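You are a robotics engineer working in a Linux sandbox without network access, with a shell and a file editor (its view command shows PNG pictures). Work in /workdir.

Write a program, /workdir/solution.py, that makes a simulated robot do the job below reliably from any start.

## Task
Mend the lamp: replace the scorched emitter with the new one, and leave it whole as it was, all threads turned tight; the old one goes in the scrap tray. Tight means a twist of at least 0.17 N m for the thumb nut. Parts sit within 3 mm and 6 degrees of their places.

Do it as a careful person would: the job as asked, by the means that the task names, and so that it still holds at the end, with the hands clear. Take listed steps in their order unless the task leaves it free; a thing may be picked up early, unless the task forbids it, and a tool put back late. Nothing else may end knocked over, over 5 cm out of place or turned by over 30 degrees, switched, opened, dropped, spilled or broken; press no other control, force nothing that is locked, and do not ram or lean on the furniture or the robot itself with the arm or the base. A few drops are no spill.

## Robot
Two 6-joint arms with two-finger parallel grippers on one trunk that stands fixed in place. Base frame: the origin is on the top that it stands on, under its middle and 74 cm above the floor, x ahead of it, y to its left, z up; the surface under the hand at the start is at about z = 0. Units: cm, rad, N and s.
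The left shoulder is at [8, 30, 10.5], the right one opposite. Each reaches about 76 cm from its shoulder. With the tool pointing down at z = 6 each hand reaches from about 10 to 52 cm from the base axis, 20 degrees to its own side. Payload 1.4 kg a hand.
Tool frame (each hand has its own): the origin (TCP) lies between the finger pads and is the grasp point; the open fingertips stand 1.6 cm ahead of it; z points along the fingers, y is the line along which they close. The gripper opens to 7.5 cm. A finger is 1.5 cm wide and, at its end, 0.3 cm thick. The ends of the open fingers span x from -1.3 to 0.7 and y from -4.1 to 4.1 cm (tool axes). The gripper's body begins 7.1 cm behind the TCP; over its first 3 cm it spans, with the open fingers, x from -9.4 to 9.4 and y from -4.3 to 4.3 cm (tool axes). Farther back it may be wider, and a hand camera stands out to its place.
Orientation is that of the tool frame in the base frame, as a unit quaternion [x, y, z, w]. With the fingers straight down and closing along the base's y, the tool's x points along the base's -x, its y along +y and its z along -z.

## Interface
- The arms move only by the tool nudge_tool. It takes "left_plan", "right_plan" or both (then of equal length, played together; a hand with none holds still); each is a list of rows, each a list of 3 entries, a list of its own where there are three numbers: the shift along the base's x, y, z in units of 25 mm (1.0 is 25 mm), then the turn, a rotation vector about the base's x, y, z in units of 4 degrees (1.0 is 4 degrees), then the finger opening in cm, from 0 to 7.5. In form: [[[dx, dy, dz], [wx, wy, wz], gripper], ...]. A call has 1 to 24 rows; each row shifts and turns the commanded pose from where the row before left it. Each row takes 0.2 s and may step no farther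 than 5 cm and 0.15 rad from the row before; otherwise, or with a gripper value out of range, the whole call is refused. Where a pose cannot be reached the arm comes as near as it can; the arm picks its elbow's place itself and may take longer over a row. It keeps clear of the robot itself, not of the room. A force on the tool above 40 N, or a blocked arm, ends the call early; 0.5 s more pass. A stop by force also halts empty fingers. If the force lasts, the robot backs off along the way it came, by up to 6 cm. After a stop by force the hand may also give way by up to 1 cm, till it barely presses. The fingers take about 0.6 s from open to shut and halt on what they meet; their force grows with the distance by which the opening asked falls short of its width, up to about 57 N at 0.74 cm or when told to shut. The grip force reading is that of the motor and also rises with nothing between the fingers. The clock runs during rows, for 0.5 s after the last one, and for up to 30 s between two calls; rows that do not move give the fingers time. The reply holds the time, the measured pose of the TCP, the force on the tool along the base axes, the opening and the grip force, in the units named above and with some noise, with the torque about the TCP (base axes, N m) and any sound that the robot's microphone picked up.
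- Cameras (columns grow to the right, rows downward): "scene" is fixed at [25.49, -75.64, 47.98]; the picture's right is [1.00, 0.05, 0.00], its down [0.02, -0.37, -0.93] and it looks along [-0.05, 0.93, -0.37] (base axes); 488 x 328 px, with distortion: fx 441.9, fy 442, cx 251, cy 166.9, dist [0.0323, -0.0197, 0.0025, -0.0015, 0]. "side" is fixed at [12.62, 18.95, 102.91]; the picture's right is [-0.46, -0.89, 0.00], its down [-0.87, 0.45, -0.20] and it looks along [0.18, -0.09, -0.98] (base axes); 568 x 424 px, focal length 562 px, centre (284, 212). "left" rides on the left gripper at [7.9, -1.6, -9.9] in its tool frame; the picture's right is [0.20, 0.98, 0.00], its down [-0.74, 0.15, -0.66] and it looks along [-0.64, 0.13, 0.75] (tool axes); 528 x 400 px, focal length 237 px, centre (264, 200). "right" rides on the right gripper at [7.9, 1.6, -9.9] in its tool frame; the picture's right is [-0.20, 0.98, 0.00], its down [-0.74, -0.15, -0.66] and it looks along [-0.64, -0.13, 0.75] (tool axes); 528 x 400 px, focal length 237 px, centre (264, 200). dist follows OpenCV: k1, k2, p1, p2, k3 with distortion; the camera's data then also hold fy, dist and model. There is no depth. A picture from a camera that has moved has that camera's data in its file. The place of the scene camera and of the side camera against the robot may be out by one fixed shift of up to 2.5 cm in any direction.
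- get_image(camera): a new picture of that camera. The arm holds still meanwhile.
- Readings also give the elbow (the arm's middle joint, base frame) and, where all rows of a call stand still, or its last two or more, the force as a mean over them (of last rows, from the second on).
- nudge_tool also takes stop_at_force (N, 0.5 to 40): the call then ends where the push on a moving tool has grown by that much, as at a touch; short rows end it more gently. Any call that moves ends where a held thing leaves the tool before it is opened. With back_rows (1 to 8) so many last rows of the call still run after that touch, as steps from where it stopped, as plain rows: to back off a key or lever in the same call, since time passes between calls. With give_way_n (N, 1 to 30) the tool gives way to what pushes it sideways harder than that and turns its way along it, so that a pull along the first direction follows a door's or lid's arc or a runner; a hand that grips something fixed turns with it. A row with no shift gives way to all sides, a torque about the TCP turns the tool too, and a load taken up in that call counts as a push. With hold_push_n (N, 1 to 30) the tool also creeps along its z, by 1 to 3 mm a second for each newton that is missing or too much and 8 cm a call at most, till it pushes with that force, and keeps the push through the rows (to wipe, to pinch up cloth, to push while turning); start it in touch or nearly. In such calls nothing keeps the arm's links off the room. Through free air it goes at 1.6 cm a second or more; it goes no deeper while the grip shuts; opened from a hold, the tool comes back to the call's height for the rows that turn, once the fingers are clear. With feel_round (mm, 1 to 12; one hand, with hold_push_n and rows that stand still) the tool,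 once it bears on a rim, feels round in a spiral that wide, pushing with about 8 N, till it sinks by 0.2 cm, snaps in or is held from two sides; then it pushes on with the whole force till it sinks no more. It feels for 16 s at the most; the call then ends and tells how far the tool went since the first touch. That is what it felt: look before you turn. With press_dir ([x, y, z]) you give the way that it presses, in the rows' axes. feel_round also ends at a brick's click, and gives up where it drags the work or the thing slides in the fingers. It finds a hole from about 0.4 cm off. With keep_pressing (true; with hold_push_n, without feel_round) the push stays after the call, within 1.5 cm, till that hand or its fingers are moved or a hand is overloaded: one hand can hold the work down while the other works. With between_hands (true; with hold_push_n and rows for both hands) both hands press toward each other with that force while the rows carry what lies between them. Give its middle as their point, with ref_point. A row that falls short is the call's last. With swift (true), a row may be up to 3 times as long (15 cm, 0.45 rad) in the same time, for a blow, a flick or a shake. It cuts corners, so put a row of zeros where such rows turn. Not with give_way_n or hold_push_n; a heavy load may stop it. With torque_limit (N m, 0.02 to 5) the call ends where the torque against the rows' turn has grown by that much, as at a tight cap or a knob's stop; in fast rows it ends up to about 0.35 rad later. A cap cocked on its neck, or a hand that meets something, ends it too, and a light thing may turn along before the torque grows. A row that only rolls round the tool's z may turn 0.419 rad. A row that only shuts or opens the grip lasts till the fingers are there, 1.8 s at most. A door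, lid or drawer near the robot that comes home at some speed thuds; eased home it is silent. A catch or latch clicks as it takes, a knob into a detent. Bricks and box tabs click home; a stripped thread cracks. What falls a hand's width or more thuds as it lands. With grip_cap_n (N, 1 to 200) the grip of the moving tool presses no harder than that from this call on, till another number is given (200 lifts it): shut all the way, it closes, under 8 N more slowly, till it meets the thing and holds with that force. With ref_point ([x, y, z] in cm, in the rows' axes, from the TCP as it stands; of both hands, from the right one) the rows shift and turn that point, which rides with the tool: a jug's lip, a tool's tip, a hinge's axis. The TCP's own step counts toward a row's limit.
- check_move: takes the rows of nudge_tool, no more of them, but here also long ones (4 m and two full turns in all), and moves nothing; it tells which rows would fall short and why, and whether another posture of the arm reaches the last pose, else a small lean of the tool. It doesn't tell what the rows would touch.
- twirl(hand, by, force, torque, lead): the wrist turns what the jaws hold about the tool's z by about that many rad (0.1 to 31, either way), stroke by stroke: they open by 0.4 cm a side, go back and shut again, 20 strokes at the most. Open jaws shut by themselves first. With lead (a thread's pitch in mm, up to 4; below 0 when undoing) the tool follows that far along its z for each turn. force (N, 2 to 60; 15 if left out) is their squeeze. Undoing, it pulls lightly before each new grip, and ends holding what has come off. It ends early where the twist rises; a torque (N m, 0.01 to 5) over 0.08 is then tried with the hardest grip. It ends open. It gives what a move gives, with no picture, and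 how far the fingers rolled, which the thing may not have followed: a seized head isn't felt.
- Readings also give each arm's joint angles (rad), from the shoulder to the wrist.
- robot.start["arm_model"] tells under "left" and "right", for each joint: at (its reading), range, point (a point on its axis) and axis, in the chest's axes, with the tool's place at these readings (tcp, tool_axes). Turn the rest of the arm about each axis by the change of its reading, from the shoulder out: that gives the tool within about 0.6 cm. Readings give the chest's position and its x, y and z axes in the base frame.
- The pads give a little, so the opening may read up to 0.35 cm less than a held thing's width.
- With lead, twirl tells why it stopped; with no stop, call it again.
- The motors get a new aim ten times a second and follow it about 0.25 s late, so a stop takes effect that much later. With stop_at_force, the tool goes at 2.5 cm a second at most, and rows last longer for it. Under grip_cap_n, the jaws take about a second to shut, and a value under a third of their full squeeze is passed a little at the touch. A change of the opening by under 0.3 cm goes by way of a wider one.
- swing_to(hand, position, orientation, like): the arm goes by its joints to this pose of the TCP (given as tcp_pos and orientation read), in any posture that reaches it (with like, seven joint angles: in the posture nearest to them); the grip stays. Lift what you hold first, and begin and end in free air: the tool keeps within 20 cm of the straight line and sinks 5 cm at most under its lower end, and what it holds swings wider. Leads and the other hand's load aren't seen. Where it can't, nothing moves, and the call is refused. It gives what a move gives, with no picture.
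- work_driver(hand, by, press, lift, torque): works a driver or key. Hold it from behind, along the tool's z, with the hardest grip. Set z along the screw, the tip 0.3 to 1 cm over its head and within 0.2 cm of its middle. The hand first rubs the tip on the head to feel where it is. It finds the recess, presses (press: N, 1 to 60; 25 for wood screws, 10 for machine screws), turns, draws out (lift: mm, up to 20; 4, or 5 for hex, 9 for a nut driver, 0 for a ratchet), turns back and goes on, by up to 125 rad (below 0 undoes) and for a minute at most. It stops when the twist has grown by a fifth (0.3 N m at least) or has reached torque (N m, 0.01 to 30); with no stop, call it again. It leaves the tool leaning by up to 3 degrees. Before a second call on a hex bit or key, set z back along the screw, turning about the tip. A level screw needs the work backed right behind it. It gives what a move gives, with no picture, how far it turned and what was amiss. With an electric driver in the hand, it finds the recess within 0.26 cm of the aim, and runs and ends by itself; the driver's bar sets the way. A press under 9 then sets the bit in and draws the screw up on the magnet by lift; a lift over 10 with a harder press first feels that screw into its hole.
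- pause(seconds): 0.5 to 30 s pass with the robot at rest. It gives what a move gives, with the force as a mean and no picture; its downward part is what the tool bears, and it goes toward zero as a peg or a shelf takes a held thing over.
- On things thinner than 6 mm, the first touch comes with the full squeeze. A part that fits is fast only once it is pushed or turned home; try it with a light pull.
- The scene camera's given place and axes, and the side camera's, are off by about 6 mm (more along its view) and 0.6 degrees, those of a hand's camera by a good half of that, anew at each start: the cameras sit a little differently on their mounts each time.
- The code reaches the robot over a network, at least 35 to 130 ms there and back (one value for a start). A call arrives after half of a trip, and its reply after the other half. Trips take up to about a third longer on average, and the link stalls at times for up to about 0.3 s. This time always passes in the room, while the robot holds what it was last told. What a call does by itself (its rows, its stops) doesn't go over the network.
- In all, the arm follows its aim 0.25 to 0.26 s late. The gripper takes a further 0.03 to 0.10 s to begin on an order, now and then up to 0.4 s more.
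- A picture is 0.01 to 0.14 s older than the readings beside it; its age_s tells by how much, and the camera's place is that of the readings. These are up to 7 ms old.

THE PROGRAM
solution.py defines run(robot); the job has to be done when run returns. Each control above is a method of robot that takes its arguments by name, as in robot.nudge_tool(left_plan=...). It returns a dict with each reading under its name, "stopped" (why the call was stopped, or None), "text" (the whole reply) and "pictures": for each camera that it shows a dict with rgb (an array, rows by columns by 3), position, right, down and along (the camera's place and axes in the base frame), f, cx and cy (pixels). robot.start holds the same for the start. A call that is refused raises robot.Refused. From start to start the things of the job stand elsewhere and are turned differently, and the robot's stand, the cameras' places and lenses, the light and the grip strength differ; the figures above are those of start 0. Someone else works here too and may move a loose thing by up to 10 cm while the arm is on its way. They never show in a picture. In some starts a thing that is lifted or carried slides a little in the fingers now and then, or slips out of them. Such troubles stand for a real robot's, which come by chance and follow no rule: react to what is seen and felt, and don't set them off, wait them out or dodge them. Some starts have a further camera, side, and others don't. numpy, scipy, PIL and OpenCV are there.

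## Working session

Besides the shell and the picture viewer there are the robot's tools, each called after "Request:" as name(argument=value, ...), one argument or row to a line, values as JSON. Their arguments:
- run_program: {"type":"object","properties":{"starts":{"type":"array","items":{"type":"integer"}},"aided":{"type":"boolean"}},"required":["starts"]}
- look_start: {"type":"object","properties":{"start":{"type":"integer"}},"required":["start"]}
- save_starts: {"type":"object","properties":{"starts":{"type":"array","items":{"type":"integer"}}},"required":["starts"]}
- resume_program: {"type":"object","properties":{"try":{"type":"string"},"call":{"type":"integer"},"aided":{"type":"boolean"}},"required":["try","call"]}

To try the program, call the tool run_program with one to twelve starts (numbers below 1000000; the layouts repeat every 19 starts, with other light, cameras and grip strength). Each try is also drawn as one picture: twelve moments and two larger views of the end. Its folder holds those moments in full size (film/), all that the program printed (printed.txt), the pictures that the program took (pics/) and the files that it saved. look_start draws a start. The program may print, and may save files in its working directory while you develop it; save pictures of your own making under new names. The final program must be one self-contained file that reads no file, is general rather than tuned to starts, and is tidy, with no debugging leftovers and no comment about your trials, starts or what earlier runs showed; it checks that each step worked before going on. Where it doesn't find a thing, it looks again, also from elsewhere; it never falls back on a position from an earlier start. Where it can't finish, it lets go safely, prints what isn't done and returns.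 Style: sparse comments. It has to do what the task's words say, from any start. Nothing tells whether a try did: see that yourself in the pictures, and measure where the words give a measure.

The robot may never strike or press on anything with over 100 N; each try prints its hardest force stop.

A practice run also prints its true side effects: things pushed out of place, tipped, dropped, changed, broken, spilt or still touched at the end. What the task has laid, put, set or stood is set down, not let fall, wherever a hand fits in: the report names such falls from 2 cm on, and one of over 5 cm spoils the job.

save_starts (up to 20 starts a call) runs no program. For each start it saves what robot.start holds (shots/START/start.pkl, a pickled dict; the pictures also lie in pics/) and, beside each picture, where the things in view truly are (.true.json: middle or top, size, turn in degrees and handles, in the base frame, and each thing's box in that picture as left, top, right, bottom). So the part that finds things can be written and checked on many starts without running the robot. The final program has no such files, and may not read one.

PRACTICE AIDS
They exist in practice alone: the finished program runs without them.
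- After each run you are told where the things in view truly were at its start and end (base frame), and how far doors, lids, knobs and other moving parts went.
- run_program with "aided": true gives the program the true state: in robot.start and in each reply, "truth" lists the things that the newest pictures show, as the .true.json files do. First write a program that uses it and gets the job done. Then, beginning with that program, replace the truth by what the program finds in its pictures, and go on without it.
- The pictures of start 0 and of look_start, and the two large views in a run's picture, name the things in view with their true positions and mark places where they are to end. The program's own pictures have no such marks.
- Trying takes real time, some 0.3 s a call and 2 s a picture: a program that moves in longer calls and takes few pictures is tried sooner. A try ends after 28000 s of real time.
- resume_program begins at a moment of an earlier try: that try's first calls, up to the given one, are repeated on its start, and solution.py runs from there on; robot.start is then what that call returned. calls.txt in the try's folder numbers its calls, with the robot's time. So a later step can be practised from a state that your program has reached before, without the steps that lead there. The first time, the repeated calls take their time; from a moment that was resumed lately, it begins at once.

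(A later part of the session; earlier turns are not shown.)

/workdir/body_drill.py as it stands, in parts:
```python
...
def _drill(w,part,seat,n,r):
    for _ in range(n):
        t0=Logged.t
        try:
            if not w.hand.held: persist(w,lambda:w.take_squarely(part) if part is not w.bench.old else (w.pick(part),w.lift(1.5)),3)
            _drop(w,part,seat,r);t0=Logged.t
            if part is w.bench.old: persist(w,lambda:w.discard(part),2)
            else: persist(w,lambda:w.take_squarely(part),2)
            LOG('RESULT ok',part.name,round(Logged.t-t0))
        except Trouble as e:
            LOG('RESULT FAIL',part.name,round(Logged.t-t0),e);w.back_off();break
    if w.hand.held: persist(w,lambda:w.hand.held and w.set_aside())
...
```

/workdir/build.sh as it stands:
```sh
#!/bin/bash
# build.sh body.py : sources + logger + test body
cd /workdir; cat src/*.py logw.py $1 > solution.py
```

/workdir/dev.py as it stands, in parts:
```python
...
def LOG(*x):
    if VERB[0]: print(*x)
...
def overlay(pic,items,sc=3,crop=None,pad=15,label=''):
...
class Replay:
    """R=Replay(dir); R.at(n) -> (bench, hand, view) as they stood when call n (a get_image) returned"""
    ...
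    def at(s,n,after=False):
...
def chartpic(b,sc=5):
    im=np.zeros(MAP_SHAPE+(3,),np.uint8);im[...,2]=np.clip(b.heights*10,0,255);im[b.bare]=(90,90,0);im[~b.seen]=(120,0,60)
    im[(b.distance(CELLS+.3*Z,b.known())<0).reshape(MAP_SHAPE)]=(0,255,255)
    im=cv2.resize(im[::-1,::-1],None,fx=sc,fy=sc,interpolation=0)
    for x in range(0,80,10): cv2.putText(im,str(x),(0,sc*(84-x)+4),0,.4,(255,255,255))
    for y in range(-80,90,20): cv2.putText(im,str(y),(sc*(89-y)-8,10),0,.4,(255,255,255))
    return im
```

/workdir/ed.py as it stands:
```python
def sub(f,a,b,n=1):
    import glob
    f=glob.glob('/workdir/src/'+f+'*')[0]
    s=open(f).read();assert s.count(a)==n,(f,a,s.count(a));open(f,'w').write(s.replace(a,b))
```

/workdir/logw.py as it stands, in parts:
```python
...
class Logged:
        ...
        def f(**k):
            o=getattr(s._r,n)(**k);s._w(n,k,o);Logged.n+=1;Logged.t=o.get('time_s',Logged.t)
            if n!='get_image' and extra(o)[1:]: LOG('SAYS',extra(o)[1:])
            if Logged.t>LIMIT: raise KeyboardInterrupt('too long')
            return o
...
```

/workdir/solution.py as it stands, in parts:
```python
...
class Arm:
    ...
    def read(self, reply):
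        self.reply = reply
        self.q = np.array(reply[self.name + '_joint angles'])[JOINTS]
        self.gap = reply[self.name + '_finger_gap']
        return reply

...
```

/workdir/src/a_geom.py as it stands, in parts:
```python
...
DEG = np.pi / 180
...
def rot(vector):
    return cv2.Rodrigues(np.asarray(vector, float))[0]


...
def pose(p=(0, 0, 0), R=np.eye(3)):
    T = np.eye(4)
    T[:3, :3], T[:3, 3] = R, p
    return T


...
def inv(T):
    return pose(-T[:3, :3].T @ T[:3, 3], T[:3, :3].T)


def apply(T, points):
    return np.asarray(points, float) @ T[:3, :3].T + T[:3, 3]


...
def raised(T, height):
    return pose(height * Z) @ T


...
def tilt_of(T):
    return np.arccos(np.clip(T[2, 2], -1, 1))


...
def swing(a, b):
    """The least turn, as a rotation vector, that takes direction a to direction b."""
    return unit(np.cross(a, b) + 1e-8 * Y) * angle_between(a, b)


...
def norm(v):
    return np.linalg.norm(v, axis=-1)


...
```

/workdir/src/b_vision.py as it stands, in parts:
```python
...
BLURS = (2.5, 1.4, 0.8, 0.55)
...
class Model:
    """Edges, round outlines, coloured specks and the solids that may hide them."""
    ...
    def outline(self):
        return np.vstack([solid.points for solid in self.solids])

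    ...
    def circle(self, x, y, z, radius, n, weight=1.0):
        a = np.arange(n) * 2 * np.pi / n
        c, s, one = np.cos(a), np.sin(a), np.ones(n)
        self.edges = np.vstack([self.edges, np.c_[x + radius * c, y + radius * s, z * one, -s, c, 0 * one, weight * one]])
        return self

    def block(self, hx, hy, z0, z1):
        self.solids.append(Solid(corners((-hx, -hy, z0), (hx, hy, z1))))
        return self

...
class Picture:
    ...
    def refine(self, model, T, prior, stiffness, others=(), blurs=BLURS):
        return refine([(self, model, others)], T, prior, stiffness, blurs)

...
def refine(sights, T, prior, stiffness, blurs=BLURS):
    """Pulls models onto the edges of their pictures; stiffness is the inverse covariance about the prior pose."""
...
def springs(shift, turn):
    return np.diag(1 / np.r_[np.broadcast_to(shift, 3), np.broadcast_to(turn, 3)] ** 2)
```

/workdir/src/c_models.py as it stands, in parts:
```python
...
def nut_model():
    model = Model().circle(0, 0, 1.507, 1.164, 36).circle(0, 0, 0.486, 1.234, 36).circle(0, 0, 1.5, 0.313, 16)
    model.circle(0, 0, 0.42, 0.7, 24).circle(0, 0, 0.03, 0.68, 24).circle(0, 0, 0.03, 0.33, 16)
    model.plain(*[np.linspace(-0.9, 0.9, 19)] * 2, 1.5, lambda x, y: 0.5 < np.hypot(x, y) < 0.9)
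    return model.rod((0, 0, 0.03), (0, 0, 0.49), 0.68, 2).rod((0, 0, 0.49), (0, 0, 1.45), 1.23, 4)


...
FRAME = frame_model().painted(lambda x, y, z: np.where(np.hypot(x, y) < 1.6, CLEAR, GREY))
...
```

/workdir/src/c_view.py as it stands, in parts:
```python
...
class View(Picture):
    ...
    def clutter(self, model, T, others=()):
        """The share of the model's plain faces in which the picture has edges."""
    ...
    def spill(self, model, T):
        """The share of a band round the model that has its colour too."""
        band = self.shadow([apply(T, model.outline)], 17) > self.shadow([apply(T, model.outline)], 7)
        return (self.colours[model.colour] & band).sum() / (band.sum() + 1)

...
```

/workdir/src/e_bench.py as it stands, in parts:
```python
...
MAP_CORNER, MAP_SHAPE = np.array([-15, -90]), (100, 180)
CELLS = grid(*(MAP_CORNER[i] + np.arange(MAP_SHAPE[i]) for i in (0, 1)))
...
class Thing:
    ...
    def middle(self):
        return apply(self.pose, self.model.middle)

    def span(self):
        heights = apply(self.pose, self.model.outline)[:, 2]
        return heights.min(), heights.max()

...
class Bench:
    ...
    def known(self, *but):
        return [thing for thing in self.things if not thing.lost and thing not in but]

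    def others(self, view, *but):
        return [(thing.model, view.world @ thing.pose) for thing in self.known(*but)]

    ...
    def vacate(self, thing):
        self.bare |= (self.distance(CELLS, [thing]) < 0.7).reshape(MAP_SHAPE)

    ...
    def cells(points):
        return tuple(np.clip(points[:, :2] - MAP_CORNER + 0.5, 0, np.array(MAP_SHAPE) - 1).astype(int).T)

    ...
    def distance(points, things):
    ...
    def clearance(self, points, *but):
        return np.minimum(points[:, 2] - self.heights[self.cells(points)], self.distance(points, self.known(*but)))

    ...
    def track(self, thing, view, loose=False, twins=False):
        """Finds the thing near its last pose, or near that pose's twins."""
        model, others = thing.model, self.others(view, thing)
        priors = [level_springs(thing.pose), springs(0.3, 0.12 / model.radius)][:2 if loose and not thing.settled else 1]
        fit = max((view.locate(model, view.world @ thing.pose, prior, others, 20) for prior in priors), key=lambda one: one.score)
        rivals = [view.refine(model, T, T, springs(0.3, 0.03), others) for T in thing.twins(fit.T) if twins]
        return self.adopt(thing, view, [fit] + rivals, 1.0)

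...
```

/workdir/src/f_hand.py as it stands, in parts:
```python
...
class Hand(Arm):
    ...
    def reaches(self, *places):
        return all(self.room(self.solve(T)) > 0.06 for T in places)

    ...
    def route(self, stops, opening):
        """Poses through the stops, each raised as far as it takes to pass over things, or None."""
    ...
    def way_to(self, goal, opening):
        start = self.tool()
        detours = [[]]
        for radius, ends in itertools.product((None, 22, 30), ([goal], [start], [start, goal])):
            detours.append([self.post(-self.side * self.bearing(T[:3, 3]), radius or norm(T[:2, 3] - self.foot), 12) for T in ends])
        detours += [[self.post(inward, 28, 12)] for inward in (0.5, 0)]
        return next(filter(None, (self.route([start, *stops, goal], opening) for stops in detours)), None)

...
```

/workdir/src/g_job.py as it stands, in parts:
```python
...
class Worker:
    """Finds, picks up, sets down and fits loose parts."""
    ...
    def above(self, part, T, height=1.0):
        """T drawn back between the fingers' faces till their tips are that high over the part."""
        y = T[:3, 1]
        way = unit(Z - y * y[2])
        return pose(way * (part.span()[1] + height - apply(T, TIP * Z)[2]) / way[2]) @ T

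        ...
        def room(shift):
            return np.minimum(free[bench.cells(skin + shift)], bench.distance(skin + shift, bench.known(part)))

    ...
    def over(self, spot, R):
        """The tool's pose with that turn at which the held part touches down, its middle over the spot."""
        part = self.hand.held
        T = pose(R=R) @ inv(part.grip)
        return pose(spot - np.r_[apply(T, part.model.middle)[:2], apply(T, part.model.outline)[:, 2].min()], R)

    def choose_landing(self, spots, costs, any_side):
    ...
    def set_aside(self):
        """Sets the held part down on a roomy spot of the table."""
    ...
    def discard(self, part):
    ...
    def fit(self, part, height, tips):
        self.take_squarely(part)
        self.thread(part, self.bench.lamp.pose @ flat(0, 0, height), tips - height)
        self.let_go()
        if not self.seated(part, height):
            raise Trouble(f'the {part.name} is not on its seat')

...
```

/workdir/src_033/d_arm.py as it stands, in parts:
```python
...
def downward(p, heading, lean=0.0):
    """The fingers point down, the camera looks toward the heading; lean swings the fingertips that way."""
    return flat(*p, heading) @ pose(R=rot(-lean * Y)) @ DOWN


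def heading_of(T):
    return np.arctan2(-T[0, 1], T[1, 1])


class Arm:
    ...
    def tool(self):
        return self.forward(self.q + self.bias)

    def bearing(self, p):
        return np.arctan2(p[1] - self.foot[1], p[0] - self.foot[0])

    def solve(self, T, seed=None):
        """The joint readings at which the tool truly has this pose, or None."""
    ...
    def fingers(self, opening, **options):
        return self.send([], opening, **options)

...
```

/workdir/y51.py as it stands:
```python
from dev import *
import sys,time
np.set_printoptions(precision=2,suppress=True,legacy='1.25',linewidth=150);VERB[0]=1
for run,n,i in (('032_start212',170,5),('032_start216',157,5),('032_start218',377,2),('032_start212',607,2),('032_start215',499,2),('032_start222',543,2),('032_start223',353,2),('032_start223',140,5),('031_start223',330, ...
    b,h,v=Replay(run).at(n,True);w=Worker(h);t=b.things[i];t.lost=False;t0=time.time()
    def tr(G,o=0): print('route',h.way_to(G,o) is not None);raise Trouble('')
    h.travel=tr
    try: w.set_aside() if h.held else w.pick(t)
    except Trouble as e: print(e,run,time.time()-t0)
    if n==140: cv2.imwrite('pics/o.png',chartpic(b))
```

```bash
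cd /workdir && cat > lg.sh <<'E'
#!/bin/bash
awk -v a=$2 -v b=$3 '$1>=a && $1<=b && $3!="judge" && $3!="taken"' runs/$1/out.txt | sed 's/window frame//;s/scorched emitter//;s/new emitter//' | cut -d' ' -f1,3- | tr -s ' ' | cut -c1-${4:-150}
E
chmod +x lg.sh; ./lg.sh 034_start314 164 190; echo; ./lg.sh 034_start310 416 423;echo; ./lg.sh 034_start310 466 487; echo; ./lg.sh 034_start311 260 299; echo; ./lg.sh 034_start313 576 596; echo; ./lg.sh 034_start319 158 198
```

```text
164 confirm True [22.47 -7.08 1.35] 22 3 [(0.78, 106), (0.69, 127), (0.72, 124)]
164 FOUND [22.28 -7.08 0.88] 4 22
164 grip 1.18 0.7 [22.46 -7. 2.67] 1.65 0.02
170 at [ 0.08 0.11 -0.04 0.26 -0.1 0.09]
171 closed 3.62 4.493642030143548
174 grip 1.58 0.7 [22.74 -6.93 2.65] 1.65 0.12
178 at [-0.02 0.11 -0.04 0.12 -0.46 0.14]
179 closed 3.65 4.474450171194285
182 grip 2.08 0.7 [22.96 -7.15 3.12] 1.68 0.05
186 at [ 0.1 0.02 -0.02 0.13 -0.31 0.18]
187 closed 3.65 4.591018848777537
190 shove [23.09 -7.09 0.49] [23.1 -0.85 1.95] 1.6 0.0 [-0. -3.9 0. ]

416 confirm True [36.05 19.81 6.79] 90 2 [(0.6, 78), (0.54, 76)]
416 FOUND [35.7 20.31 6.79] 114 90
416 grip 0.41 1.4 [36.13 19.87 8.01] 0.61 0.0
420 at [ 0.05 0.04 -0.08 0. -0.31 0.37]
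421 closed 1.18 1.190000000000036
422 TROUBLE there is no room for the 
423 TROUBLE there is no room for the 
423 RESULT FAIL 39 there is no room for the scorched emitter

467 confirm True [43.33 19.47 0.6 ] 180 2 [(0.75, 102), (0.73, 95)]
467 FOUND [43.33 19.47 1.2 ] -153 180
467 grip 2.6 0.7 [43.11 19.9 1.9 ] -1.1 0.54
473 at [ 0.03 0.17 -0.1 0.3 -0.2 -0.02]
474 closed 3.5 3.600000000000037
476 held [ 0.03 -0.14 0.55] 149.0
476 aside [22. 8. 0.]
479 down 0.19 0.5
482 grip 2.41 1.4 [21.1 9.29 1.82] -0.95 0.72
483 SAYS ["left hand out of reach, approached as far as the arm can: row 5 (row 5: the arm would meet the robot's body; short by 0.7 cm and 0.017 rad)
484 TROUBLE the arm fell short
485 grip 2.81 1.4 [21.1 9.29 1.82] -0.95 0.72
486 SAYS ["left hand out of reach, approached as far as the arm can: row 5 (row 5: the arm would meet the robot's body; short by 0.7 cm and 0.0 rad)"]
487 TROUBLE the arm fell short
487 RESULT FAIL 44 the arm fell short

261 confirm True [ 39.11 -24.98 2.05] 161 3 [(0.78, 138), (0.65, 121), (0.75, 135)]
261 FOUND [ 38.96 -25.06 1.57] 80 19
261 grip 0.35 1.4 [ 39.25 -24.77 3.33] -0.18 0.21
267 at [-0. -0.06 0.05 -0.05 -0.17 0.03]
268 closed 4.32 4.3800000000000185
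270 held [-0.01 -0.19 0.2 ] 15.3
270 aside [ 32. -46. 0.]
273 down 0.09 0.5
276 grip -0.01 1.4 [ 31.82 -46.03 1.8 ] -0.1 0.0
282 at [-0.1 -0.08 -0.09 0.41 -0.09 0.01]
283 closed 4.32 4.380000000000074
285 held [ 0.01 -0.19 0.24] 0.3
285 aside [ 32. -46. 0.]
287 SAYS glass 0.0062806844
288 down 0.02 0.5
291 grip -0.01 1.4 [ 31.88 -45.96 1.8 ] -0.1 0.0
295 at [-0.01 -0.07 -0.08 -0.13 -0.14 -0.09]
296 closed 4.32 4.380000000000173
297 TROUBLE the slipped out
298 SAYS ['stopped in row 1 (right hand): the held thing left the tool; the commanded pose is now the measured one']
299 TROUBLE stopped in row 1 (right hand): the held thing left the tool; the commanded pose is now the measured one
299 RESULT FAIL 74 stopped in row 1 (right hand): the held thing left the tool; the commanded pose is now the measured one

577 confirm True [22.62 -4.5 3.29] 143 3 [(0.84, 100), (0.69, 124), (0.73, 121)]
577 FOUND [22.93 -4.49 2.89] -89 37
577 grip 0.24 1.4 [22.26 -4.51 4.72] 0.02 0.42
583 at [-0.02 0.07 -0.1 -0.19 -0.35 0.54]
584 closed 4.34 4.379999999999984
586 held [-0.02 0.26 0.4 ] 12.7
586 aside [ 34. -40. 0.]
586 TROUBLE there is no clear way
588 held [-0.03 0.26 0.4 ] 12.7
588 aside [ 34. -40. 0.]
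588 TROUBLE there is no clear way
588 RESULT FAIL 47 there is no clear way
589 aside [ 34. -40. 0.]
589 TROUBLE there is no clear way
590 aside [ 34. -40. 0.]
590 TROUBLE there is no clear way
591 aside [ 34. -40. 0.]
591 TROUBLE there is no clear way
592 aside [ 34. -40. 0.]
592 TROUBLE there is no clear way
593 aside [ 34. -40. 0.]
593 TROUBLE there is no clear way
594 aside [ 34. -40. 0.]
594 TROUBLE there is no clear way
595 aside [ 34. -40. 0.]
595 TROUBLE there is no clear way
596 aside [ 34. -40. 0.]
596 TROUBLE there is no clear way

158 confirm True [ 38.29 -29.18 1.35] 25 3 [(0.76, 146), (0.72, 135), (0.75, 131)]
158 FOUND [ 38.15 -29.02 0.89] -47 25
158 grip 0.53 1.4 [ 38.44 -29.67 3.19] 0.75 0.53
166 at [ 0.15 -0.24 -0.11 0.41 0.22 -0.27]
167 closed 4.29 4.38000000000001
169 held [0. 0.05 0.92] 16.8
169 aside [ 40. -38. 0.]
172 down -0.04 0.5
175 grip 0.0 1.4 [ 39.98 -37.83 1.8 ] 0.67 0.0
181 at [-0.03 -0.07 -0.09 0.23 -0.24 -0.48]
182 closed 4.33 4.380000000000045
184 held [-0.02 0.12 0.3 ] 0.5
184 aside [ 40. -38. 0.]
186 SAYS glass 0.0039910204
187 down -0.04 0.5
190 grip 0.0 1.4 [ 39.81 -37.81 1.8 ] 0.67 0.0
194 at [-0. -0.03 -0.02 -0.19 -0.3 -0.44]
195 closed 4.33 4.380000000000088
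196 TROUBLE the slipped out
197 SAYS ['stopped in row 2 (right hand): the held thing left the tool; the commanded pose is now the measured one']
198 TROUBLE stopped in row 2 (right hand): the held thing left the tool; the commanded pose is now the measured one
198 RESULT FAIL 77 stopped in row 2 (right hand): the held thing left the tool; the commanded pose is now the measured one
```

```bash
cd /workdir && ./lg.sh 034_start318 357 440 110 | grep -v ' at '; cat > y67.py <<'E'
from dev import *
np.set_printoptions(precision=2,suppress=True,legacy='1.25',linewidth=170)
R=Replay('034_start313');b,h,v=R.at(588,True);w=Worker(h);part=h.held
spot,Rm=w.choose_landing(np.array([[34,-40,0.]]),np.zeros(1),False);goal=raised(w.over(spot,Rm),3)
print(h.tool()[:3,3],heading_of(h.tool()),goal[:3,3],heading_of(goal),h.q,h.solve(goal))
e=h.eased
def eased(T):
    S=e(T);print('  ',T[:3,3],round(heading_of(T),2),h.solve(T),S is not None) if S is None else 0;return S
h.eased=eased;h.route([h.tool(),goal],0)
ims=[cv2.resize(chartpic(b),(720,400)),overlay(v,[],1)]
R=Replay('034_start318');b,h,v=R.at([n for n in R.shots if n>=358][0],True);ims.append(overlay(v,[(FRAME,v.world@b.frame.pose)],1))
cv2.imwrite('pics/o.png',np.hstack(ims))
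E
python y67.py
```

```text
357 confirm True [34.89 21.79 6.88] 138 2 [(0.73, 113), (0.76, 119)]
359 confirm True [34.89 21.79 6.88] 138 3 [(0.73, 113), (0.76, 119), (0.67, 101)]
359 FOUND [34.7 22.08 6.5 ] -55 42
359 grip 1.64 1.4 [34.96 21.84 8.19] 0.61 0.01
366 closed 3.05 3.940142707092507
369 grip 1.8 1.4 [34.33 21.49 8.28] -2.53 0.36
377 closed 3.07 3.921868095725929
380 grip 1.9 1.4 [34.46 21.58 8.22] 0.59 0.72
388 closed 3.07 3.971847991835442
391 grip 2.04 1.4 [35.07 21.85 8.18] 0.57 0.01
396 closed 3.07 3.949577199580214
399 grip 2.25 1.4 [34.2 21.36 8.28] 0.56 0.66
404 closed 3.0 3.8974533149673016
407 grip 2.24 1.4 [34.52 21.46 8.2 ] -2.58 0.48
414 closed 3.1 3.9572002778514346
417 grip 2.43 1.4 [35.08 21.94 8.23] 0.57 0.0
420 TROUBLE the could not be gripped
424 confirm True [34.81 21.9 6.91] 137 2 [(0.76, 125), (0.76, 118)]
426 confirm True [34.81 21.9 6.91] 137 3 [(0.76, 125), (0.76, 118), (0.69, 102)]
426 FOUND [34.63 22.19 6.53] 123 43
426 grip 2.45 1.4 [34.89 21.95 8.22] 0.57 0.0
433 closed 3.0 3.897876024327907
436 grip 2.65 1.4 [34.22 21.41 8.25] 0.56 0.66
[22.02 -4.79  8.99] 0.0019088177886085053 [ 34.6  -39.92   4.94] 0.10568685667354907 [ 1.1  -0.01  1.96  0.96  1.97  1.02] [-0.25  0.5   1.54  1.28  1.64 -0.38]
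   [ 22.02  -4.79 107.99] 0.0 None False
   [ 24.08  -6.2  107.99] 0.01 None False
```

View /workdir/pics/o.png

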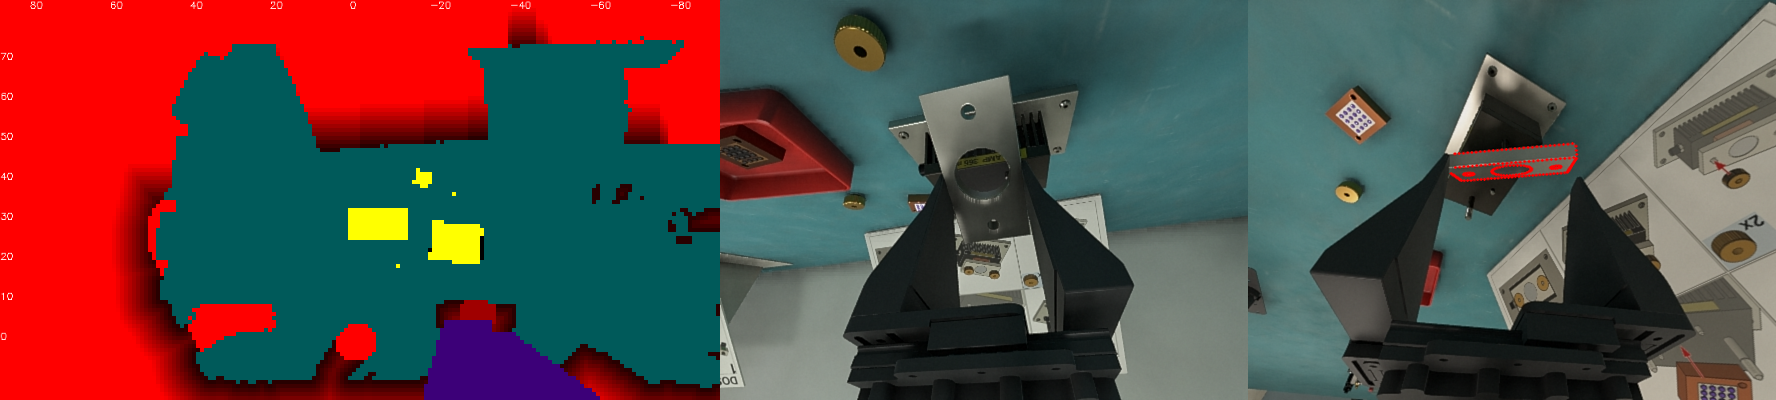

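```bash
cd /workdir && cat > e4.py <<'E'
from ed import sub
sub('e_bench','''                    # A part is likelier flat, and one that has been carried is likelier where the table was bare.
                    foreign = (self.depth > 0)[self.cells(apply(T, thing.model.specks[:, :3]))].mean()
                    fit.score += 8 * (tilt_of(T) < 0.01 and thing.model is not NUT) - 30 * foreign * (thing.grip is not None)
''','''                    fit.score += 8 * (tilt_of(T) < 0.01 and thing.model is not NUT)
''')
sub('g_job','''                self.bench.vacate(part)
''','')
sub('e_bench','''    def vacate(self, thing):
        self.bare |= (self.distance(CELLS, [thing]) < 0.7).reshape(MAP_SHAPE)

''','')
sub('c_models','''NUT = nut_model()''','''WINDOW = Model().circle(0, 0, 0.02, 1.54, 36).circle(0, 0, 1.0, 1.54, 36).block(2.19, 4.595, 0.02, 1.0)
NUT = nut_model()''')
sub('e_bench','''        return max(1, fit.score + 60 * (likeness - view.spill(thing.model, fit.T)) - 50 * view.clutter(thing.model, fit.T, others))
''','''        windowless = thing.model is FRAME and view.refine(WINDOW, fit.T, fit.T, springs(0.02, 0.003), others, BLURS[2:]).support < 0.35
        flaws = 60 * view.spill(thing.model, fit.T) + 50 * view.clutter(thing.model, fit.T, others) + 40 * windowless
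        return max(1, fit.score + 60 * likeness - flaws)
''')
sub('e_bench','6.0, 5.0, 16.0, 13.0','6.0, 7.0, 16.0, 13.0')
sub('f_hand','''        line = stops[:1] + [T for''','''        points = points[self.bench.clearance(apply(raised(stops[0], 12), points), self.held) > 1.6]
        line = stops[:1] + [T for''')
sub('g_job','''            costs = 0.1 * norm(CELLS[:, :2] - part.middle()[:2]) + (abs(radius - 28) / 8) ** 2
''','''            costs = 0.04 * norm(CELLS - part.middle()) + 0.07 * norm(CELLS - bench.lamp.middle()) + ((radius - 28) / 8) ** 2
''')
sub('g_job','np.argsort(costs)[:80], np.linspace(-1.8, 1.8, 9)','np.argsort(costs)[:80], np.linspace(-1.8, 1.8, 13)')
sub('g_job','hand.reaches(raised(T, -1), raised(T, 5))','hand.reaches(raised(T, -1), raised(T, 4.5))')
sub('g_job','''        grip = self.hand.held.grip
        for up, (lean, leeway) in itertools.product((Z, X, -X, Y, -Y, -Z), ((0, 0), (0, 0.09), (0, 0.18), (0, 0.3), (0, 0.45), (0.25, 0.3), (0.45, 0.5))):
            R = downward((0, 0, 0), 0, lean)[:3, :3]
            turn = swing(R @ grip[:3, :3].T @ up, Z)
            if up[2] or leeway < 0.2:
''','''        part = self.hand.held
        slants = [(0, leeway) for leeway in (0, 0.09, 0.18, 0.3, 0.45, 0.8, 1.0)] + [(0.25, 0.3), (0.45, 0.5)]
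        # A part that is held by its faces can only be tipped onto one of them. One on edge must not topple.
        most_flat = 1.0 if abs(part.grip[2, 1]) > 0.8 else 0.5
        most_on_edge = 0.5 if any_side else 0 if part.model is FRAME else 0.2
        for up, (lean, leeway) in itertools.product((Z, X, -X, Y, -Y, -Z), slants):
            R = downward((0, 0, 0), 0, lean)[:3, :3]
            turn = swing(R @ part.grip[:3, :3].T @ up, Z)
            if leeway <= (most_flat if up[2] else most_on_edge):
''')
sub('g_job','''        def room(shift):
            return np.minimum(free[bench.cells(skin + shift)], bench.distance(skin + shift, bench.known(part)))
''','''        def gaps(shift):
            return np.array([bench.distance(skin + shift, [other]) for other in bench.known(part)] + [free[bench.cells(skin + shift)]])
''')
sub('g_job','''- room(shift).clip(0, 6).mean() / 2
''','''- gaps(shift).min(axis=0).clip(0, 6).mean() / 2
        # The part may rub along the lamp, which is fixed, but along nothing else.
        least = np.minimum(gaps(0).min(axis=1), 0.8)
        least[0] -= 0.4
''')
sub('g_job','lambda shift: room(shift).min() > min(room(0).min() - 0.4, 0.3), shifts','lambda shift: (gaps(shift).min(axis=1) >= least).all(), shifts')
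sub('g_job','''            LOG('closed', hand.gap, width)
''','''            LOG('closed', hand.gap, width)
            if hand.gap < hand.opening + 0.2 and abs(grip[2, 1]) > 0.15 and part.model is not NUT:
                # Squeezed by its edges, a tilted part rears up till the fingers have its faces.
                turn = rot(swing(Z, grip[:3, 1] * np.sign(grip[2, 1])))
                foot, part.pose = part.span()[0], part.pose @ pose(part.model.middle, turn) @ pose(-part.model.middle)
                part.pose, width = raised(part.pose, foot - part.span()[0]), np.ptp(part.model.outline[:, 2])
                hand.fingers(width - 0.9)
                LOG('SAYS reared', hand.gap, width)
''')
sub('g_job','''        back = self.above(part, hand.tool(), 2)
''','''        back, opening = self.above(part, hand.tool(), 2), hand.opening
''')
sub('g_job','''            hand.fingers(width + 1.2)
''','''            hand.fingers(opening)
''')
sub('h_nuts','tries=8','tries=10')
E
python e4.py; cat > y68.py <<'E'
from dev import *
np.set_printoptions(precision=2,suppress=True,legacy='1.25',linewidth=170)
import time
for run,n in(('034_start314',375),('033_start307',340),('034_start310',192),('034_start318',359),('034_start314',164),('034_start313',577),('034_start319',158)):
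    R=Replay(run)
    P=R.L[n+1][2]['state']['things'][2][0]
    for m in [s for s in R.shots if n-6<s<=n+2]:
        b,h,v=R.at(m,True);b.frame.pose=P;b.frame.lost=False;f=b.track(b.frame,v,True)
        if f: print(run,m,round(f.score),round(v.refine(WINDOW,f.T,f.T,springs(.02,.003),b.others(v,b.frame),BLURS[2:]).support,2),end=' | ')
    print()
class Stop(Exception): pass
for run,n in(('034_start310',218),('034_start310',253),('034_start314',249),('034_start314',448),('034_start313',588),('034_start310',420)):
    R=Replay(run);b,h,v=R.at(n,1 if n!=420 else 2);w=Worker(h);part=h.held
    if n==420: h.gap=1.18
    def tr(T,*a): print(run,n,T[:3,3],round(heading_of(T)-h.bearing(T[:3,3]),2),'tool',round(180-tilt_of(T)/DEG),'part',round(tilt_of(T@inv(part.grip))/DEG),h.way_to(T,0) is not None,round(time.process_time()-t0,1));raise Stop
    h.travel=tr;t0=time.process_time()
    try: w.set_aside() if n!=420 else w.discard(part)
    except Stop: pass
E
python y68.py
```

```text
034_start314 370 34 0.11 | 034_start314 372 32 0.05 | 034_start314 375 41 0.07 | 
033_start307 338 52 0.17 | 033_start307 340 35 0.09 | 033_start307 342 46 0.03 | 
034_start310 190 137 0.83 | 034_start310 192 132 0.84 | 034_start310 194 138 0.82 | 
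034_start318 355 106 0.81 | 034_start318 357 111 0.8 | 034_start318 359 98 0.53 | 034_start318 361 117 0.84 | 
034_start314 160 106 0.87 | 034_start314 162 127 0.72 | 034_start314 164 122 0.75 | 034_start314 166 139 0.77 | 
034_start313 573 99 0.88 | 034_start313 575 125 0.89 | 034_start313 577 125 0.82 | 034_start313 579 131 0.92 | 
034_start319 154 146 0.83 | 034_start319 156 136 0.85 | 034_start319 158 130 0.8 | 034_start319 160 133 0.86 | 
034_start310 218 [27.39 45.14  8.46] 1.45 tool 42 part 90 True 1.2
034_start310 253 [27.41 45.09  8.06] 1.45 tool 45 part 90 True 0.9
034_start314 249 [ 32.45 -36.84   8.15] 1.45 tool 42 part 90 True 1.1
034_start314 448 [ 31.88 -38.66   4.89] -1.47 tool 31 part 180 True 4.2
034_start313 588 [ 34.61 -40.01   4.94] 0.29 tool 13 part 0 True 1.0
034_start310 420 [35.84 -9.35  8.12] 0.6 tool 14 part 90 True 5.8
```

```bash
cd /workdir && sed -i 's/w.discard(part),2)/w.discard(part),4)/; s/w.take_squarely(part),2)/w.take_squarely(part),4)/' body_drill.py && ./build.sh body_drill.py && python -c "import ast;ast.parse(open('solution.py').read())" && timeout 500 python y51.py 2>&1 | tail -12 | cut -c1-160
```

```text
shove window frame [42.12 18.38  0.49] [42.13 24.66  1.95] 1.69 0.0 [-0.02 -9.9   0.  ]
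route True
 032_start222 2.9656805992126465
shove window frame [40.65 17.23  0.49] [40.64 11.04  1.95] -1.69 0.0 [0.01 9.9  0.  ]
route True
 032_start223 2.3236701488494873
shove thumb nut [44.01 20.73  0.71] [43.63 18.1   1.9 ] -1.57 0.25 [0.  3.9 0. ]
route True
 032_start223 5.925709247589111
grip window frame 1.49 1.4 [35.01 32.74  3.12] -1.71 0.01
route True
 031_start223 2.7607970237731934
```

Request:
run_program(
  starts=[310,312,313,314,316,318,319,320,321,322],
  aided=true,
)

```text
start 310: the program ran to its end; ended at 1295 s after 645 calls; force stops 0; side effects: none; picture: runs/035_start310/film.png
truly, at the start (base frame, cm): new emitter middle [20.3, 7.8, 0.6], turned 89.0 degrees; window frame middle [33.8, 19.5, 6.7], turned -90.0 degrees; thumb nut middle [33.8, 22.9, 7.9], turned -90.0 degrees; thumb nut middle [33.8, 16.1, 7.9], turned -90.0 degrees; scorched emitter middle [33.8, 19.5, 5.6], turned -90.0 degrees; lamp scrap top [34.8, -9.5, 0.4], turned -90.0 degrees; dosing tip middle [40.8, -35.3, 2.6], turned -90.0 degrees; dosing tip middle [40.8, -39.5, 2.6], turned -90.0 degrees; check valve middle [30.8, -34.5, 1.5], turned -90.0 degrees; tip board middle [40.8, -39.5, 0.9], turned -90.0 degrees; check valve middle [31.4, -39.5, 1.5], turned -90.0 degrees; dosing tip middle [40.8, -43.7, 2.6], turned -90.0 degrees; check valve middle [30.8, -44.5, 1.5], turned -90.0 degrees; scrap tray middle [34.8, -9.5, 1.5], turned -90.0 degrees; leaflet middle [62.1, 6.9, 13.3], turned -74.0 degrees; leaflet middle [62.7, -62.5, 13.3], turned -90.0 degrees
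truly, at the end (base frame, cm): new emitter middle [20.8, 8.0, 0.6], turned -3.0 degrees; window frame middle [26.9, 43.5, 0.5], turned -37.0 degrees; thumb nut middle [34.8, 33.8, 0.8], turned -81.0 degrees; thumb nut middle [22.8, 16.2, 0.8], turned 73.0 degrees; scorched emitter middle [31.8, -7.8, 2.2], turned -132.0 degrees; lamp scrap top [34.8, -9.5, 0.4], turned -90.0 degrees; check valve middle [31.4, -39.5, 1.5], turned -90.0 degrees; check valve middle [30.8, -44.5, 1.5], turned -90.0 degrees; check valve middle [30.8, -34.5, 1.5], turned -90.0 degrees; dosing tip middle [40.8, -39.5, 2.6], turned -90.0 degrees; dosing tip middle [40.8, -43.7, 2.6], turned -90.0 degrees; dosing tip middle [40.8, -35.3, 2.6], turned -90.0 degrees; tip board middle [40.8, -39.5, 0.9], turned -90.0 degrees; scrap tray middle [34.8, -9.5, 1.5], turned -90.0 degrees; leaflet middle [62.1, 6.9, 13.3], turned -74.0 degrees; leaflet middle [62.7, -62.5, 13.3], turned -90.0 degrees

start 312: the program ran to its end; ended at 1514 s after 490 calls; force stops 0; side effects: none; picture: runs/035_start312/film.png
truly, at the start (base frame, cm): new emitter middle [18.5, 13.6, 0.6], turned 22.0 degrees; window frame middle [33.8, 19.5, 6.7], turned -90.0 degrees; thumb nut middle [33.8, 22.9, 7.9], turned -90.0 degrees; thumb nut middle [33.8, 16.1, 7.9], turned -90.0 degrees; scorched emitter middle [33.8, 19.5, 5.6], turned -90.0 degrees; lamp scrap top [34.8, -9.5, 0.4], turned -90.0 degrees; dosing tip middle [40.8, -35.3, 2.6], turned -90.0 degrees; dosing tip middle [40.8, -39.5, 2.6], turned -90.0 degrees; check valve middle [30.8, -34.5, 1.5], turned -90.0 degrees; tip board middle [40.8, -39.5, 0.9], turned -90.0 degrees; leaflet middle [55.9, 22.2, 13.3], turned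 -84.0 degrees; check valve middle [31.4, -39.5, 1.5], turned -90.0 degrees; dosing tip middle [40.8, -43.7, 2.6], turned -90.0 degrees; check valve middle [30.8, -44.5, 1.5], turned -90.0 degrees; scrap tray middle [34.8, -9.5, 1.5], turned -90.0 degrees; leaflet middle [62.7, -62.5, 13.3], turned -90.0 degrees
truly, at the end (base frame, cm): new emitter middle [21.5, 16.0, 0.6], turned 173.0 degrees; window frame middle [44.8, 21.8, 3.0], turned -174.0 degrees; thumb nut middle [33.3, 34.1, 0.8], turned 64.0 degrees; thumb nut middle [21.5, 6.1, 0.8], turned 36.0 degrees; scorched emitter middle [34.3, 19.8, 5.6], turned -108.0 degrees; lamp scrap top [34.8, -9.5, 0.4], turned -90.0 degrees; check valve middle [31.4, -39.5, 1.5], turned -90.0 degrees; check valve middle [30.8, -44.5, 1.5], turned -90.0 degrees; check valve middle [30.8, -34.5, 1.5], turned -90.0 degrees; dosing tip middle [40.8, -39.5, 2.6], turned -90.0 degrees; dosing tip middle [40.8, -43.7, 2.6], turned -90.0 degrees; dosing tip middle [40.8, -35.3, 2.6], turned -90.0 degrees; tip board middle [40.8, -39.5, 0.9], turned -90.0 degrees; scrap tray middle [34.8, -9.5, 1.5], turned -90.0 degrees; leaflet middle [55.9, 22.2, 13.3], turned -84.0 degrees; leaflet middle [62.7, -62.5, 13.3], turned -90.0 degrees
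FAILED n f
    if Logged.t>LIMIT: raise KeyboardInterrupt('too long')
                       ^^^^^^^^^^^^^^^^^^^^^^^^^^^^^^^^^^^
KeyboardInterrupt: too long

start 313: the program ran to its end; ended at 1345 s after 683 calls; force stops 0; side effects: none; picture: runs/035_start313/film.png
truly, at the start (base frame, cm): new emitter middle [40.6, -4.9, 0.6], turned -85.0 degrees; window frame middle [28.8, -5.5, 6.7], turned -90.0 degrees; thumb nut middle [28.8, -2.1, 7.9], turned -90.0 degrees; thumb nut middle [28.8, -8.9, 7.9], turned -90.0 degrees; scorched emitter middle [28.8, -5.5, 5.6], turned -90.0 degrees; lamp scrap top [24.3, -24.6, 0.4], turned -6.0 degrees; scrap tray middle [24.3, -24.6, 1.5], turned -6.0 degrees; leaflet middle [58.0, -11.1, 13.3], turned -85.0 degrees; check valve middle [26.4, -64.5, 1.5], turned -90.0 degrees; check valve middle [25.8, -69.5, 1.5], turned -90.0 degrees
truly, at the end (base frame, cm): new emitter middle [28.5, -48.1, 0.6], turned 71.0 degrees; window frame middle [38.4, -36.2, 0.5], turned -29.0 degrees; thumb nut middle [40.3, -16.2, 0.8], turned 86.0 degrees; thumb nut middle [36.3, -24.3, 0.8], turned 8.0 degrees; scorched emitter middle [24.2, -24.6, 2.2], turned -166.0 degrees; lamp scrap top [24.3, -24.6, 0.4], turned -6.0 degrees; scrap tray middle [24.3, -24.6, 1.5], turned -6.0 degrees; leaflet middle [58.0, -11.1, 13.3], turned -85.0 degrees; check valve middle [26.4, -64.5, 1.5], turned -90.0 degrees

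start 314: the program ran to its end; ended at 1502 s after 829 calls; force stops 0; side effects: none; picture: runs/035_start314/film.png
truly, at the start (base frame, cm): new emitter middle [18.1, -0.6, 0.6], turned 56.0 degrees; window frame middle [28.8, -5.5, 6.7], turned -90.0 degrees; thumb nut middle [28.8, -2.1, 7.9], turned -90.0 degrees; thumb nut middle [28.8, -8.9, 7.9], turned -90.0 degrees; scorched emitter middle [28.8, -5.5, 5.6], turned -90.0 degrees; scrap tray middle [23.1, -20.2, 1.5], turned -175.0 degrees; leaflet middle [58.1, 4.6, 13.3], turned -95.0 degrees; dosing tip middle [35.8, -60.3, 2.6], turned -90.0 degrees; check valve middle [25.8, -59.5, 1.5], turned -90.0 degrees; dosing tip middle [35.8, -64.5, 2.6], turned -90.0 degrees; tip board middle [35.8, -64.5, 0.9], turned -90.0 degrees; check valve middle [26.4, -64.5, 1.5], turned -90.0 degrees; dosing tip middle [35.8, -68.7, 2.6], turned -90.0 degrees; check valve middle [25.8, -69.5, 1.5], turned -90.0 degrees
truly, at the end (base frame, cm): new emitter middle [26.9, -46.8, 0.6], turned -168.0 degrees; window frame middle [34.7, -35.1, 0.5], turned -122.0 degrees; thumb nut middle [34.6, -19.3, 0.8], turned -23.0 degrees; thumb nut middle [18.5, -9.6, 0.8], turned 62.0 degrees; scorched emitter middle [22.9, -20.3, 2.4], turned 26.0 degrees; scrap tray middle [23.1, -20.2, 1.5], turned -175.0 degrees; leaflet middle [58.1, 4.6, 13.3], turned -95.0 degrees; dosing tip middle [35.8, -60.3, 2.6], turned -90.0 degrees; check valve middle [25.8, -59.5, 1.5], turned -90.0 degrees
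FAILED n f
    if Logged.t>LIMIT: raise KeyboardInterrupt('too long')
                       ^^^^^^^^^^^^^^^^^^^^^^^^^^^^^^^^^^^
KeyboardInterrupt: too long

start 316: the program ran to its end; ended at 1501 s after 924 calls; force stops 0; side effects: lamp nut1 is still touched; picture: runs/035_start316/film.png
truly, at the start (base frame, cm): new emitter middle [20.5, 9.3, 0.6], turned 152.0 degrees; window frame middle [28.8, -5.5, 6.7], turned -90.0 degrees; thumb nut middle [28.8, -2.1, 7.9], turned -90.0 degrees; thumb nut middle [28.8, -8.9, 7.9], turned -90.0 degrees; scorched emitter middle [28.8, -5.5, 5.6], turned -90.0 degrees; lamp scrap top [29.8, -34.5, 0.4], turned -90.0 degrees; scrap tray middle [29.8, -34.5, 1.5], turned -90.0 degrees; leaflet middle [51.9, -3.0, 13.3], turned -88.0 degrees; dosing tip middle [35.8, -60.3, 2.6], turned -90.0 degrees; check valve middle [25.8, -59.5, 1.5], turned -90.0 degrees; dosing tip middle [35.8, -64.5, 2.6], turned -90.0 degrees; tip board middle [35.8, -64.5, 0.9], turned -90.0 degrees; check valve middle [26.4, -64.5, 1.5], turned -90.0 degrees; check valve middle [25.8, -69.5, 1.5], turned -90.0 degrees
truly, at the end (base frame, cm): 
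FAILED n f
    if Logged.t>LIMIT: raise KeyboardInterrupt('too long')
                       ^^^^^^^^^^^^^^^^^^^^^^^^^^^^^^^^^^^
KeyboardInterrupt: too long

start 318: the program ran to its end; ended at 1507 s after 379 calls; force stops 0; side effects: none; picture: runs/035_start318/film.png
truly, at the start (base frame, cm): new emitter middle [21.7, 15.6, 0.6], turned -114.0 degrees; window frame middle [33.8, 19.5, 6.7], turned -90.0 degrees; thumb nut middle [33.8, 22.9, 7.9], turned -90.0 degrees; thumb nut middle [33.8, 16.1, 7.9], turned -90.0 degrees; scorched emitter middle [33.8, 19.5, 5.6], turned -90.0 degrees; lamp scrap top [31.7, -7.3, 0.4], turned -170.0 degrees; dosing tip middle [40.8, -35.3, 2.6], turned -90.0 degrees; dosing tip middle [40.8, -39.5, 2.6], turned -90.0 degrees; check valve middle [30.8, -34.5, 1.5], turned -90.0 degrees; tip board middle [40.8, -39.5, 0.9], turned -90.0 degrees; check valve middle [31.4, -39.5, 1.5], turned -90.0 degrees; dosing tip middle [40.8, -43.7, 2.6], turned -90.0 degrees; leaflet middle [54.5, 18.2, 13.3], turned -93.0 degrees; check valve middle [30.8, -44.5, 1.5], turned -90.0 degrees; scrap tray middle [31.7, -7.3, 1.5], turned -170.0 degrees; leaflet middle [62.7, -62.5, 13.3], turned -90.0 degrees
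truly, at the end (base frame, cm): new emitter middle [21.7, 15.6, 0.6], turned -114.0 degrees; window frame middle [43.5, 18.8, 3.0], turned 177.0 degrees; thumb nut middle [33.3, 34.3, 0.8], turned 61.0 degrees; thumb nut middle [21.5, 6.9, 0.8], turned 29.0 degrees; scorched emitter middle [33.8, 19.5, 5.6], turned -90.0 degrees; lamp scrap top [31.7, -7.3, 0.4], turned -170.0 degrees; leaflet middle [54.6, 18.2, 13.3], turned -93.0 degrees; check valve middle [31.4, -39.5, 1.5], turned -90.0 degrees; check valve middle [30.8, -44.5, 1.5], turned -90.0 degrees; check valve middle [30.8, -34.5, 1.5], turned -90.0 degrees; dosing tip middle [40.8, -39.5, 2.6], turned -90.0 degrees; dosing tip middle [40.8, -43.7, 2.6], turned -90.0 degrees; dosing tip middle [40.8, -35.3, 2.6], turned -90.0 degrees; tip board middle [40.8, -39.5, 0.9], turned -90.0 degrees; scrap tray middle [31.7, -7.3, 1.5], turned -170.0 degrees; leaflet middle [62.7, -62.5, 13.3], turned -90.0 degrees
FAILED n f
    if Logged.t>LIMIT: raise KeyboardInterrupt('too long')
                       ^^^^^^^^^^^^^^^^^^^^^^^^^^^^^^^^^^^
KeyboardInterrupt: too long

start 319: the program ran to its end; ended at 1333 s after 626 calls; force stops 0; side effects: none; picture: runs/035_start319/film.png
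truly, at the start (base frame, cm): new emitter middle [21.4, -9.8, 0.6], turned -14.0 degrees; window frame middle [33.8, -10.5, 6.7], turned -90.0 degrees; thumb nut middle [33.8, -7.1, 7.9], turned -90.0 degrees; thumb nut middle [33.8, -13.9, 7.9], turned -90.0 degrees; scorched emitter middle [33.8, -10.5, 5.6], turned -90.0 degrees; lamp scrap top [26.6, -25.8, 0.4], turned 173.0 degrees; scrap tray middle [26.6, -25.8, 1.5], turned 173.0 degrees; leaflet middle [53.1, -2.2, 13.3], turned -80.0 degrees
truly, at the end (base frame, cm): new emitter middle [21.9, -11.2, 0.6], turned 32.0 degrees; window frame middle [30.7, -42.9, 0.5], turned -12.0 degrees; thumb nut middle [39.1, -7.4, 0.8], turned 34.0 degrees; thumb nut middle [38.3, -25.1, 0.8], turned 3.0 degrees; scorched emitter middle [26.5, -25.6, 1.0], turned -102.0 degrees; lamp scrap top [26.6, -25.8, 0.4], turned 173.0 degrees; leaflet middle [53.1, -2.1, 13.3], turned -80.0 degrees; scrap tray middle [26.6, -25.8, 1.5], turned 173.0 degrees

start 320: the program ran to its end; ended at 1264 s after 624 calls; force stops 0; side effects: none; picture: runs/035_start320/film.png
truly, at the start (base frame, cm): new emitter middle [35.4, -3.4, 0.6], turned -17.0 degrees; window frame middle [28.8, -5.5, 6.7], turned -90.0 degrees; thumb nut middle [28.8, -2.1, 7.9], turned -90.0 degrees; thumb nut middle [28.8, -8.9, 7.9], turned -90.0 degrees; scorched emitter middle [28.8, -5.5, 5.6], turned -90.0 degrees; lamp scrap top [34.5, -24.7, 0.4], turned -162.0 degrees; scrap tray middle [34.5, -24.7, 1.5], turned -162.0 degrees; leaflet middle [58.6, -0.4, 13.3], turned -103.0 degrees; tip board middle [35.8, -64.5, 0.9], turned -90.0 degrees
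truly, at the end (base frame, cm): new emitter middle [25.0, -47.9, 0.6], turned -45.0 degrees; window frame middle [36.9, -41.9, 0.5], turned -57.0 degrees; thumb nut middle [24.8, -32.0, 0.8], turned 62.0 degrees; thumb nut middle [18.5, -12.2, 0.8], turned 154.0 degrees; scorched emitter middle [34.2, -24.6, 1.0], turned -118.0 degrees; lamp scrap top [34.5, -24.8, 0.4], turned -162.0 degrees; scrap tray middle [34.5, -24.8, 1.5], turned -162.0 degrees; leaflet middle [58.6, -0.4, 13.3], turned -103.0 degrees

start 321: the program ran to its end; ended at 1503 s after 763 calls; force stops 0; side effects: lamp nut1 is still touched; picture: runs/035_start321/film.png
truly, at the start (base frame, cm): new emitter middle [42.2, 15.2, 0.6], turned -5.0 degrees; window frame middle [33.8, 19.5, 6.7], turned -90.0 degrees; thumb nut middle [33.8, 22.9, 7.9], turned -90.0 degrees; thumb nut middle [33.8, 16.1, 7.9], turned -90.0 degrees; scorched emitter middle [33.8, 19.5, 5.6], turned -90.0 degrees; lamp scrap top [34.8, -9.5, 0.4], turned -90.0 degrees; dosing tip middle [40.8, -35.3, 2.6], turned -90.0 degrees; dosing tip middle [40.8, -39.5, 2.6], turned -90.0 degrees; check valve middle [30.8, -34.5, 1.5], turned -90.0 degrees; tip board middle [40.8, -39.5, 0.9], turned -90.0 degrees; check valve middle [31.4, -39.5, 1.5], turned -90.0 degrees; dosing tip middle [40.8, -43.7, 2.6], turned -90.0 degrees; check valve middle [30.8, -44.5, 1.5], turned -90.0 degrees; leaflet middle [63.5, 27.6, 13.3], turned -96.0 degrees; scrap tray middle [34.8, -9.5, 1.5], turned -90.0 degrees; leaflet middle [62.7, -62.5, 13.3], turned -90.0 degrees
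truly, at the end (base frame, cm): new emitter middle [28.5, 43.7, 0.6], turned -65.0 degrees; window frame middle [20.5, 21.9, 0.5], turned 170.0 degrees; thumb nut middle [32.5, 33.6, 0.8], turned 74.0 degrees; thumb nut middle [20.6, 7.9, 2.9], turned -97.0 degrees; scorched emitter middle [34.8, -9.2, 1.0], turned -87.0 degrees; lamp scrap top [34.8, -9.5, 0.4], turned -90.0 degrees; check valve middle [31.4, -39.5, 1.5], turned -90.0 degrees; check valve middle [30.8, -34.5, 1.5], turned -90.0 degrees; check valve middle [30.8, -44.5, 1.5], turned -90.0 degrees; dosing tip middle [40.8, -39.5, 2.6], turned -90.0 degrees; dosing tip middle [40.8, -35.3, 2.6], turned -90.0 degrees; dosing tip middle [40.8, -43.7, 2.6], turned -90.0 degrees; tip board middle [40.8, -39.5, 0.9], turned -90.0 degrees; scrap tray middle [34.8, -9.5, 1.5], turned -90.0 degrees; leaflet middle [62.7, -62.5, 13.3], turned -90.0 degrees
FAILED n f
    if Logged.t>LIMIT: raise KeyboardInterrupt('too long')
                       ^^^^^^^^^^^^^^^^^^^^^^^^^^^^^^^^^^^
KeyboardInterrupt: too long

start 322: the program ran to its end; ended at 1502 s after 746 calls; force stops 0; side effects: dose valve1 tipped; dose valve1 was pushed out of place; picture: runs/035_start322/film.png
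truly, at the start (base frame, cm): new emitter middle [23.4, -16.1, 0.6], turned 137.0 degrees; window frame middle [28.8, -5.5, 6.7], turned -90.0 degrees; thumb nut middle [28.8, -2.1, 7.9], turned -90.0 degrees; thumb nut middle [28.8, -8.9, 7.9], turned -90.0 degrees; scorched emitter middle [28.8, -5.5, 5.6], turned -90.0 degrees; lamp scrap top [35.7, -22.6, 0.4], turned -14.0 degrees; scrap tray middle [35.7, -22.6, 1.5], turned -14.0 degrees; leaflet middle [54.3, -0.8, 13.3], turned -88.0 degrees; dosing tip middle [35.8, -60.3, 2.6], turned -90.0 degrees; check valve middle [25.8, -59.5, 1.5], turned -90.0 degrees; dosing tip middle [35.8, -64.5, 2.6], turned -90.0 degrees; tip board middle [35.8, -64.5, 0.9], turned -90.0 degrees; check valve middle [26.4, -64.5, 1.5], turned -90.0 degrees
truly, at the end (base frame, cm): new emitter middle [23.5, -19.9, 0.6], turned 98.0 degrees; window frame middle [18.3, 9.5, 0.5], turned 158.0 degrees; thumb nut middle [19.8, -8.3, 0.8], turned 63.0 degrees; thumb nut middle [20.0, -1.1, 0.8], turned 90.0 degrees; scorched emitter middle [35.6, -22.7, 1.0], turned -97.0 degrees; lamp scrap top [35.7, -22.8, 0.4], turned -14.0 degrees; scrap tray middle [35.7, -22.8, 1.5], turned -14.0 degrees; leaflet middle [54.3, -0.8, 13.3], turned -88.0 degrees
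FAILED n f
    if Logged.t>LIMIT: raise KeyboardInterrupt('too long')
                       ^^^^^^^^^^^^^^^^^^^^^^^^^^^^^^^^^^^
KeyboardInterrupt: too long
```

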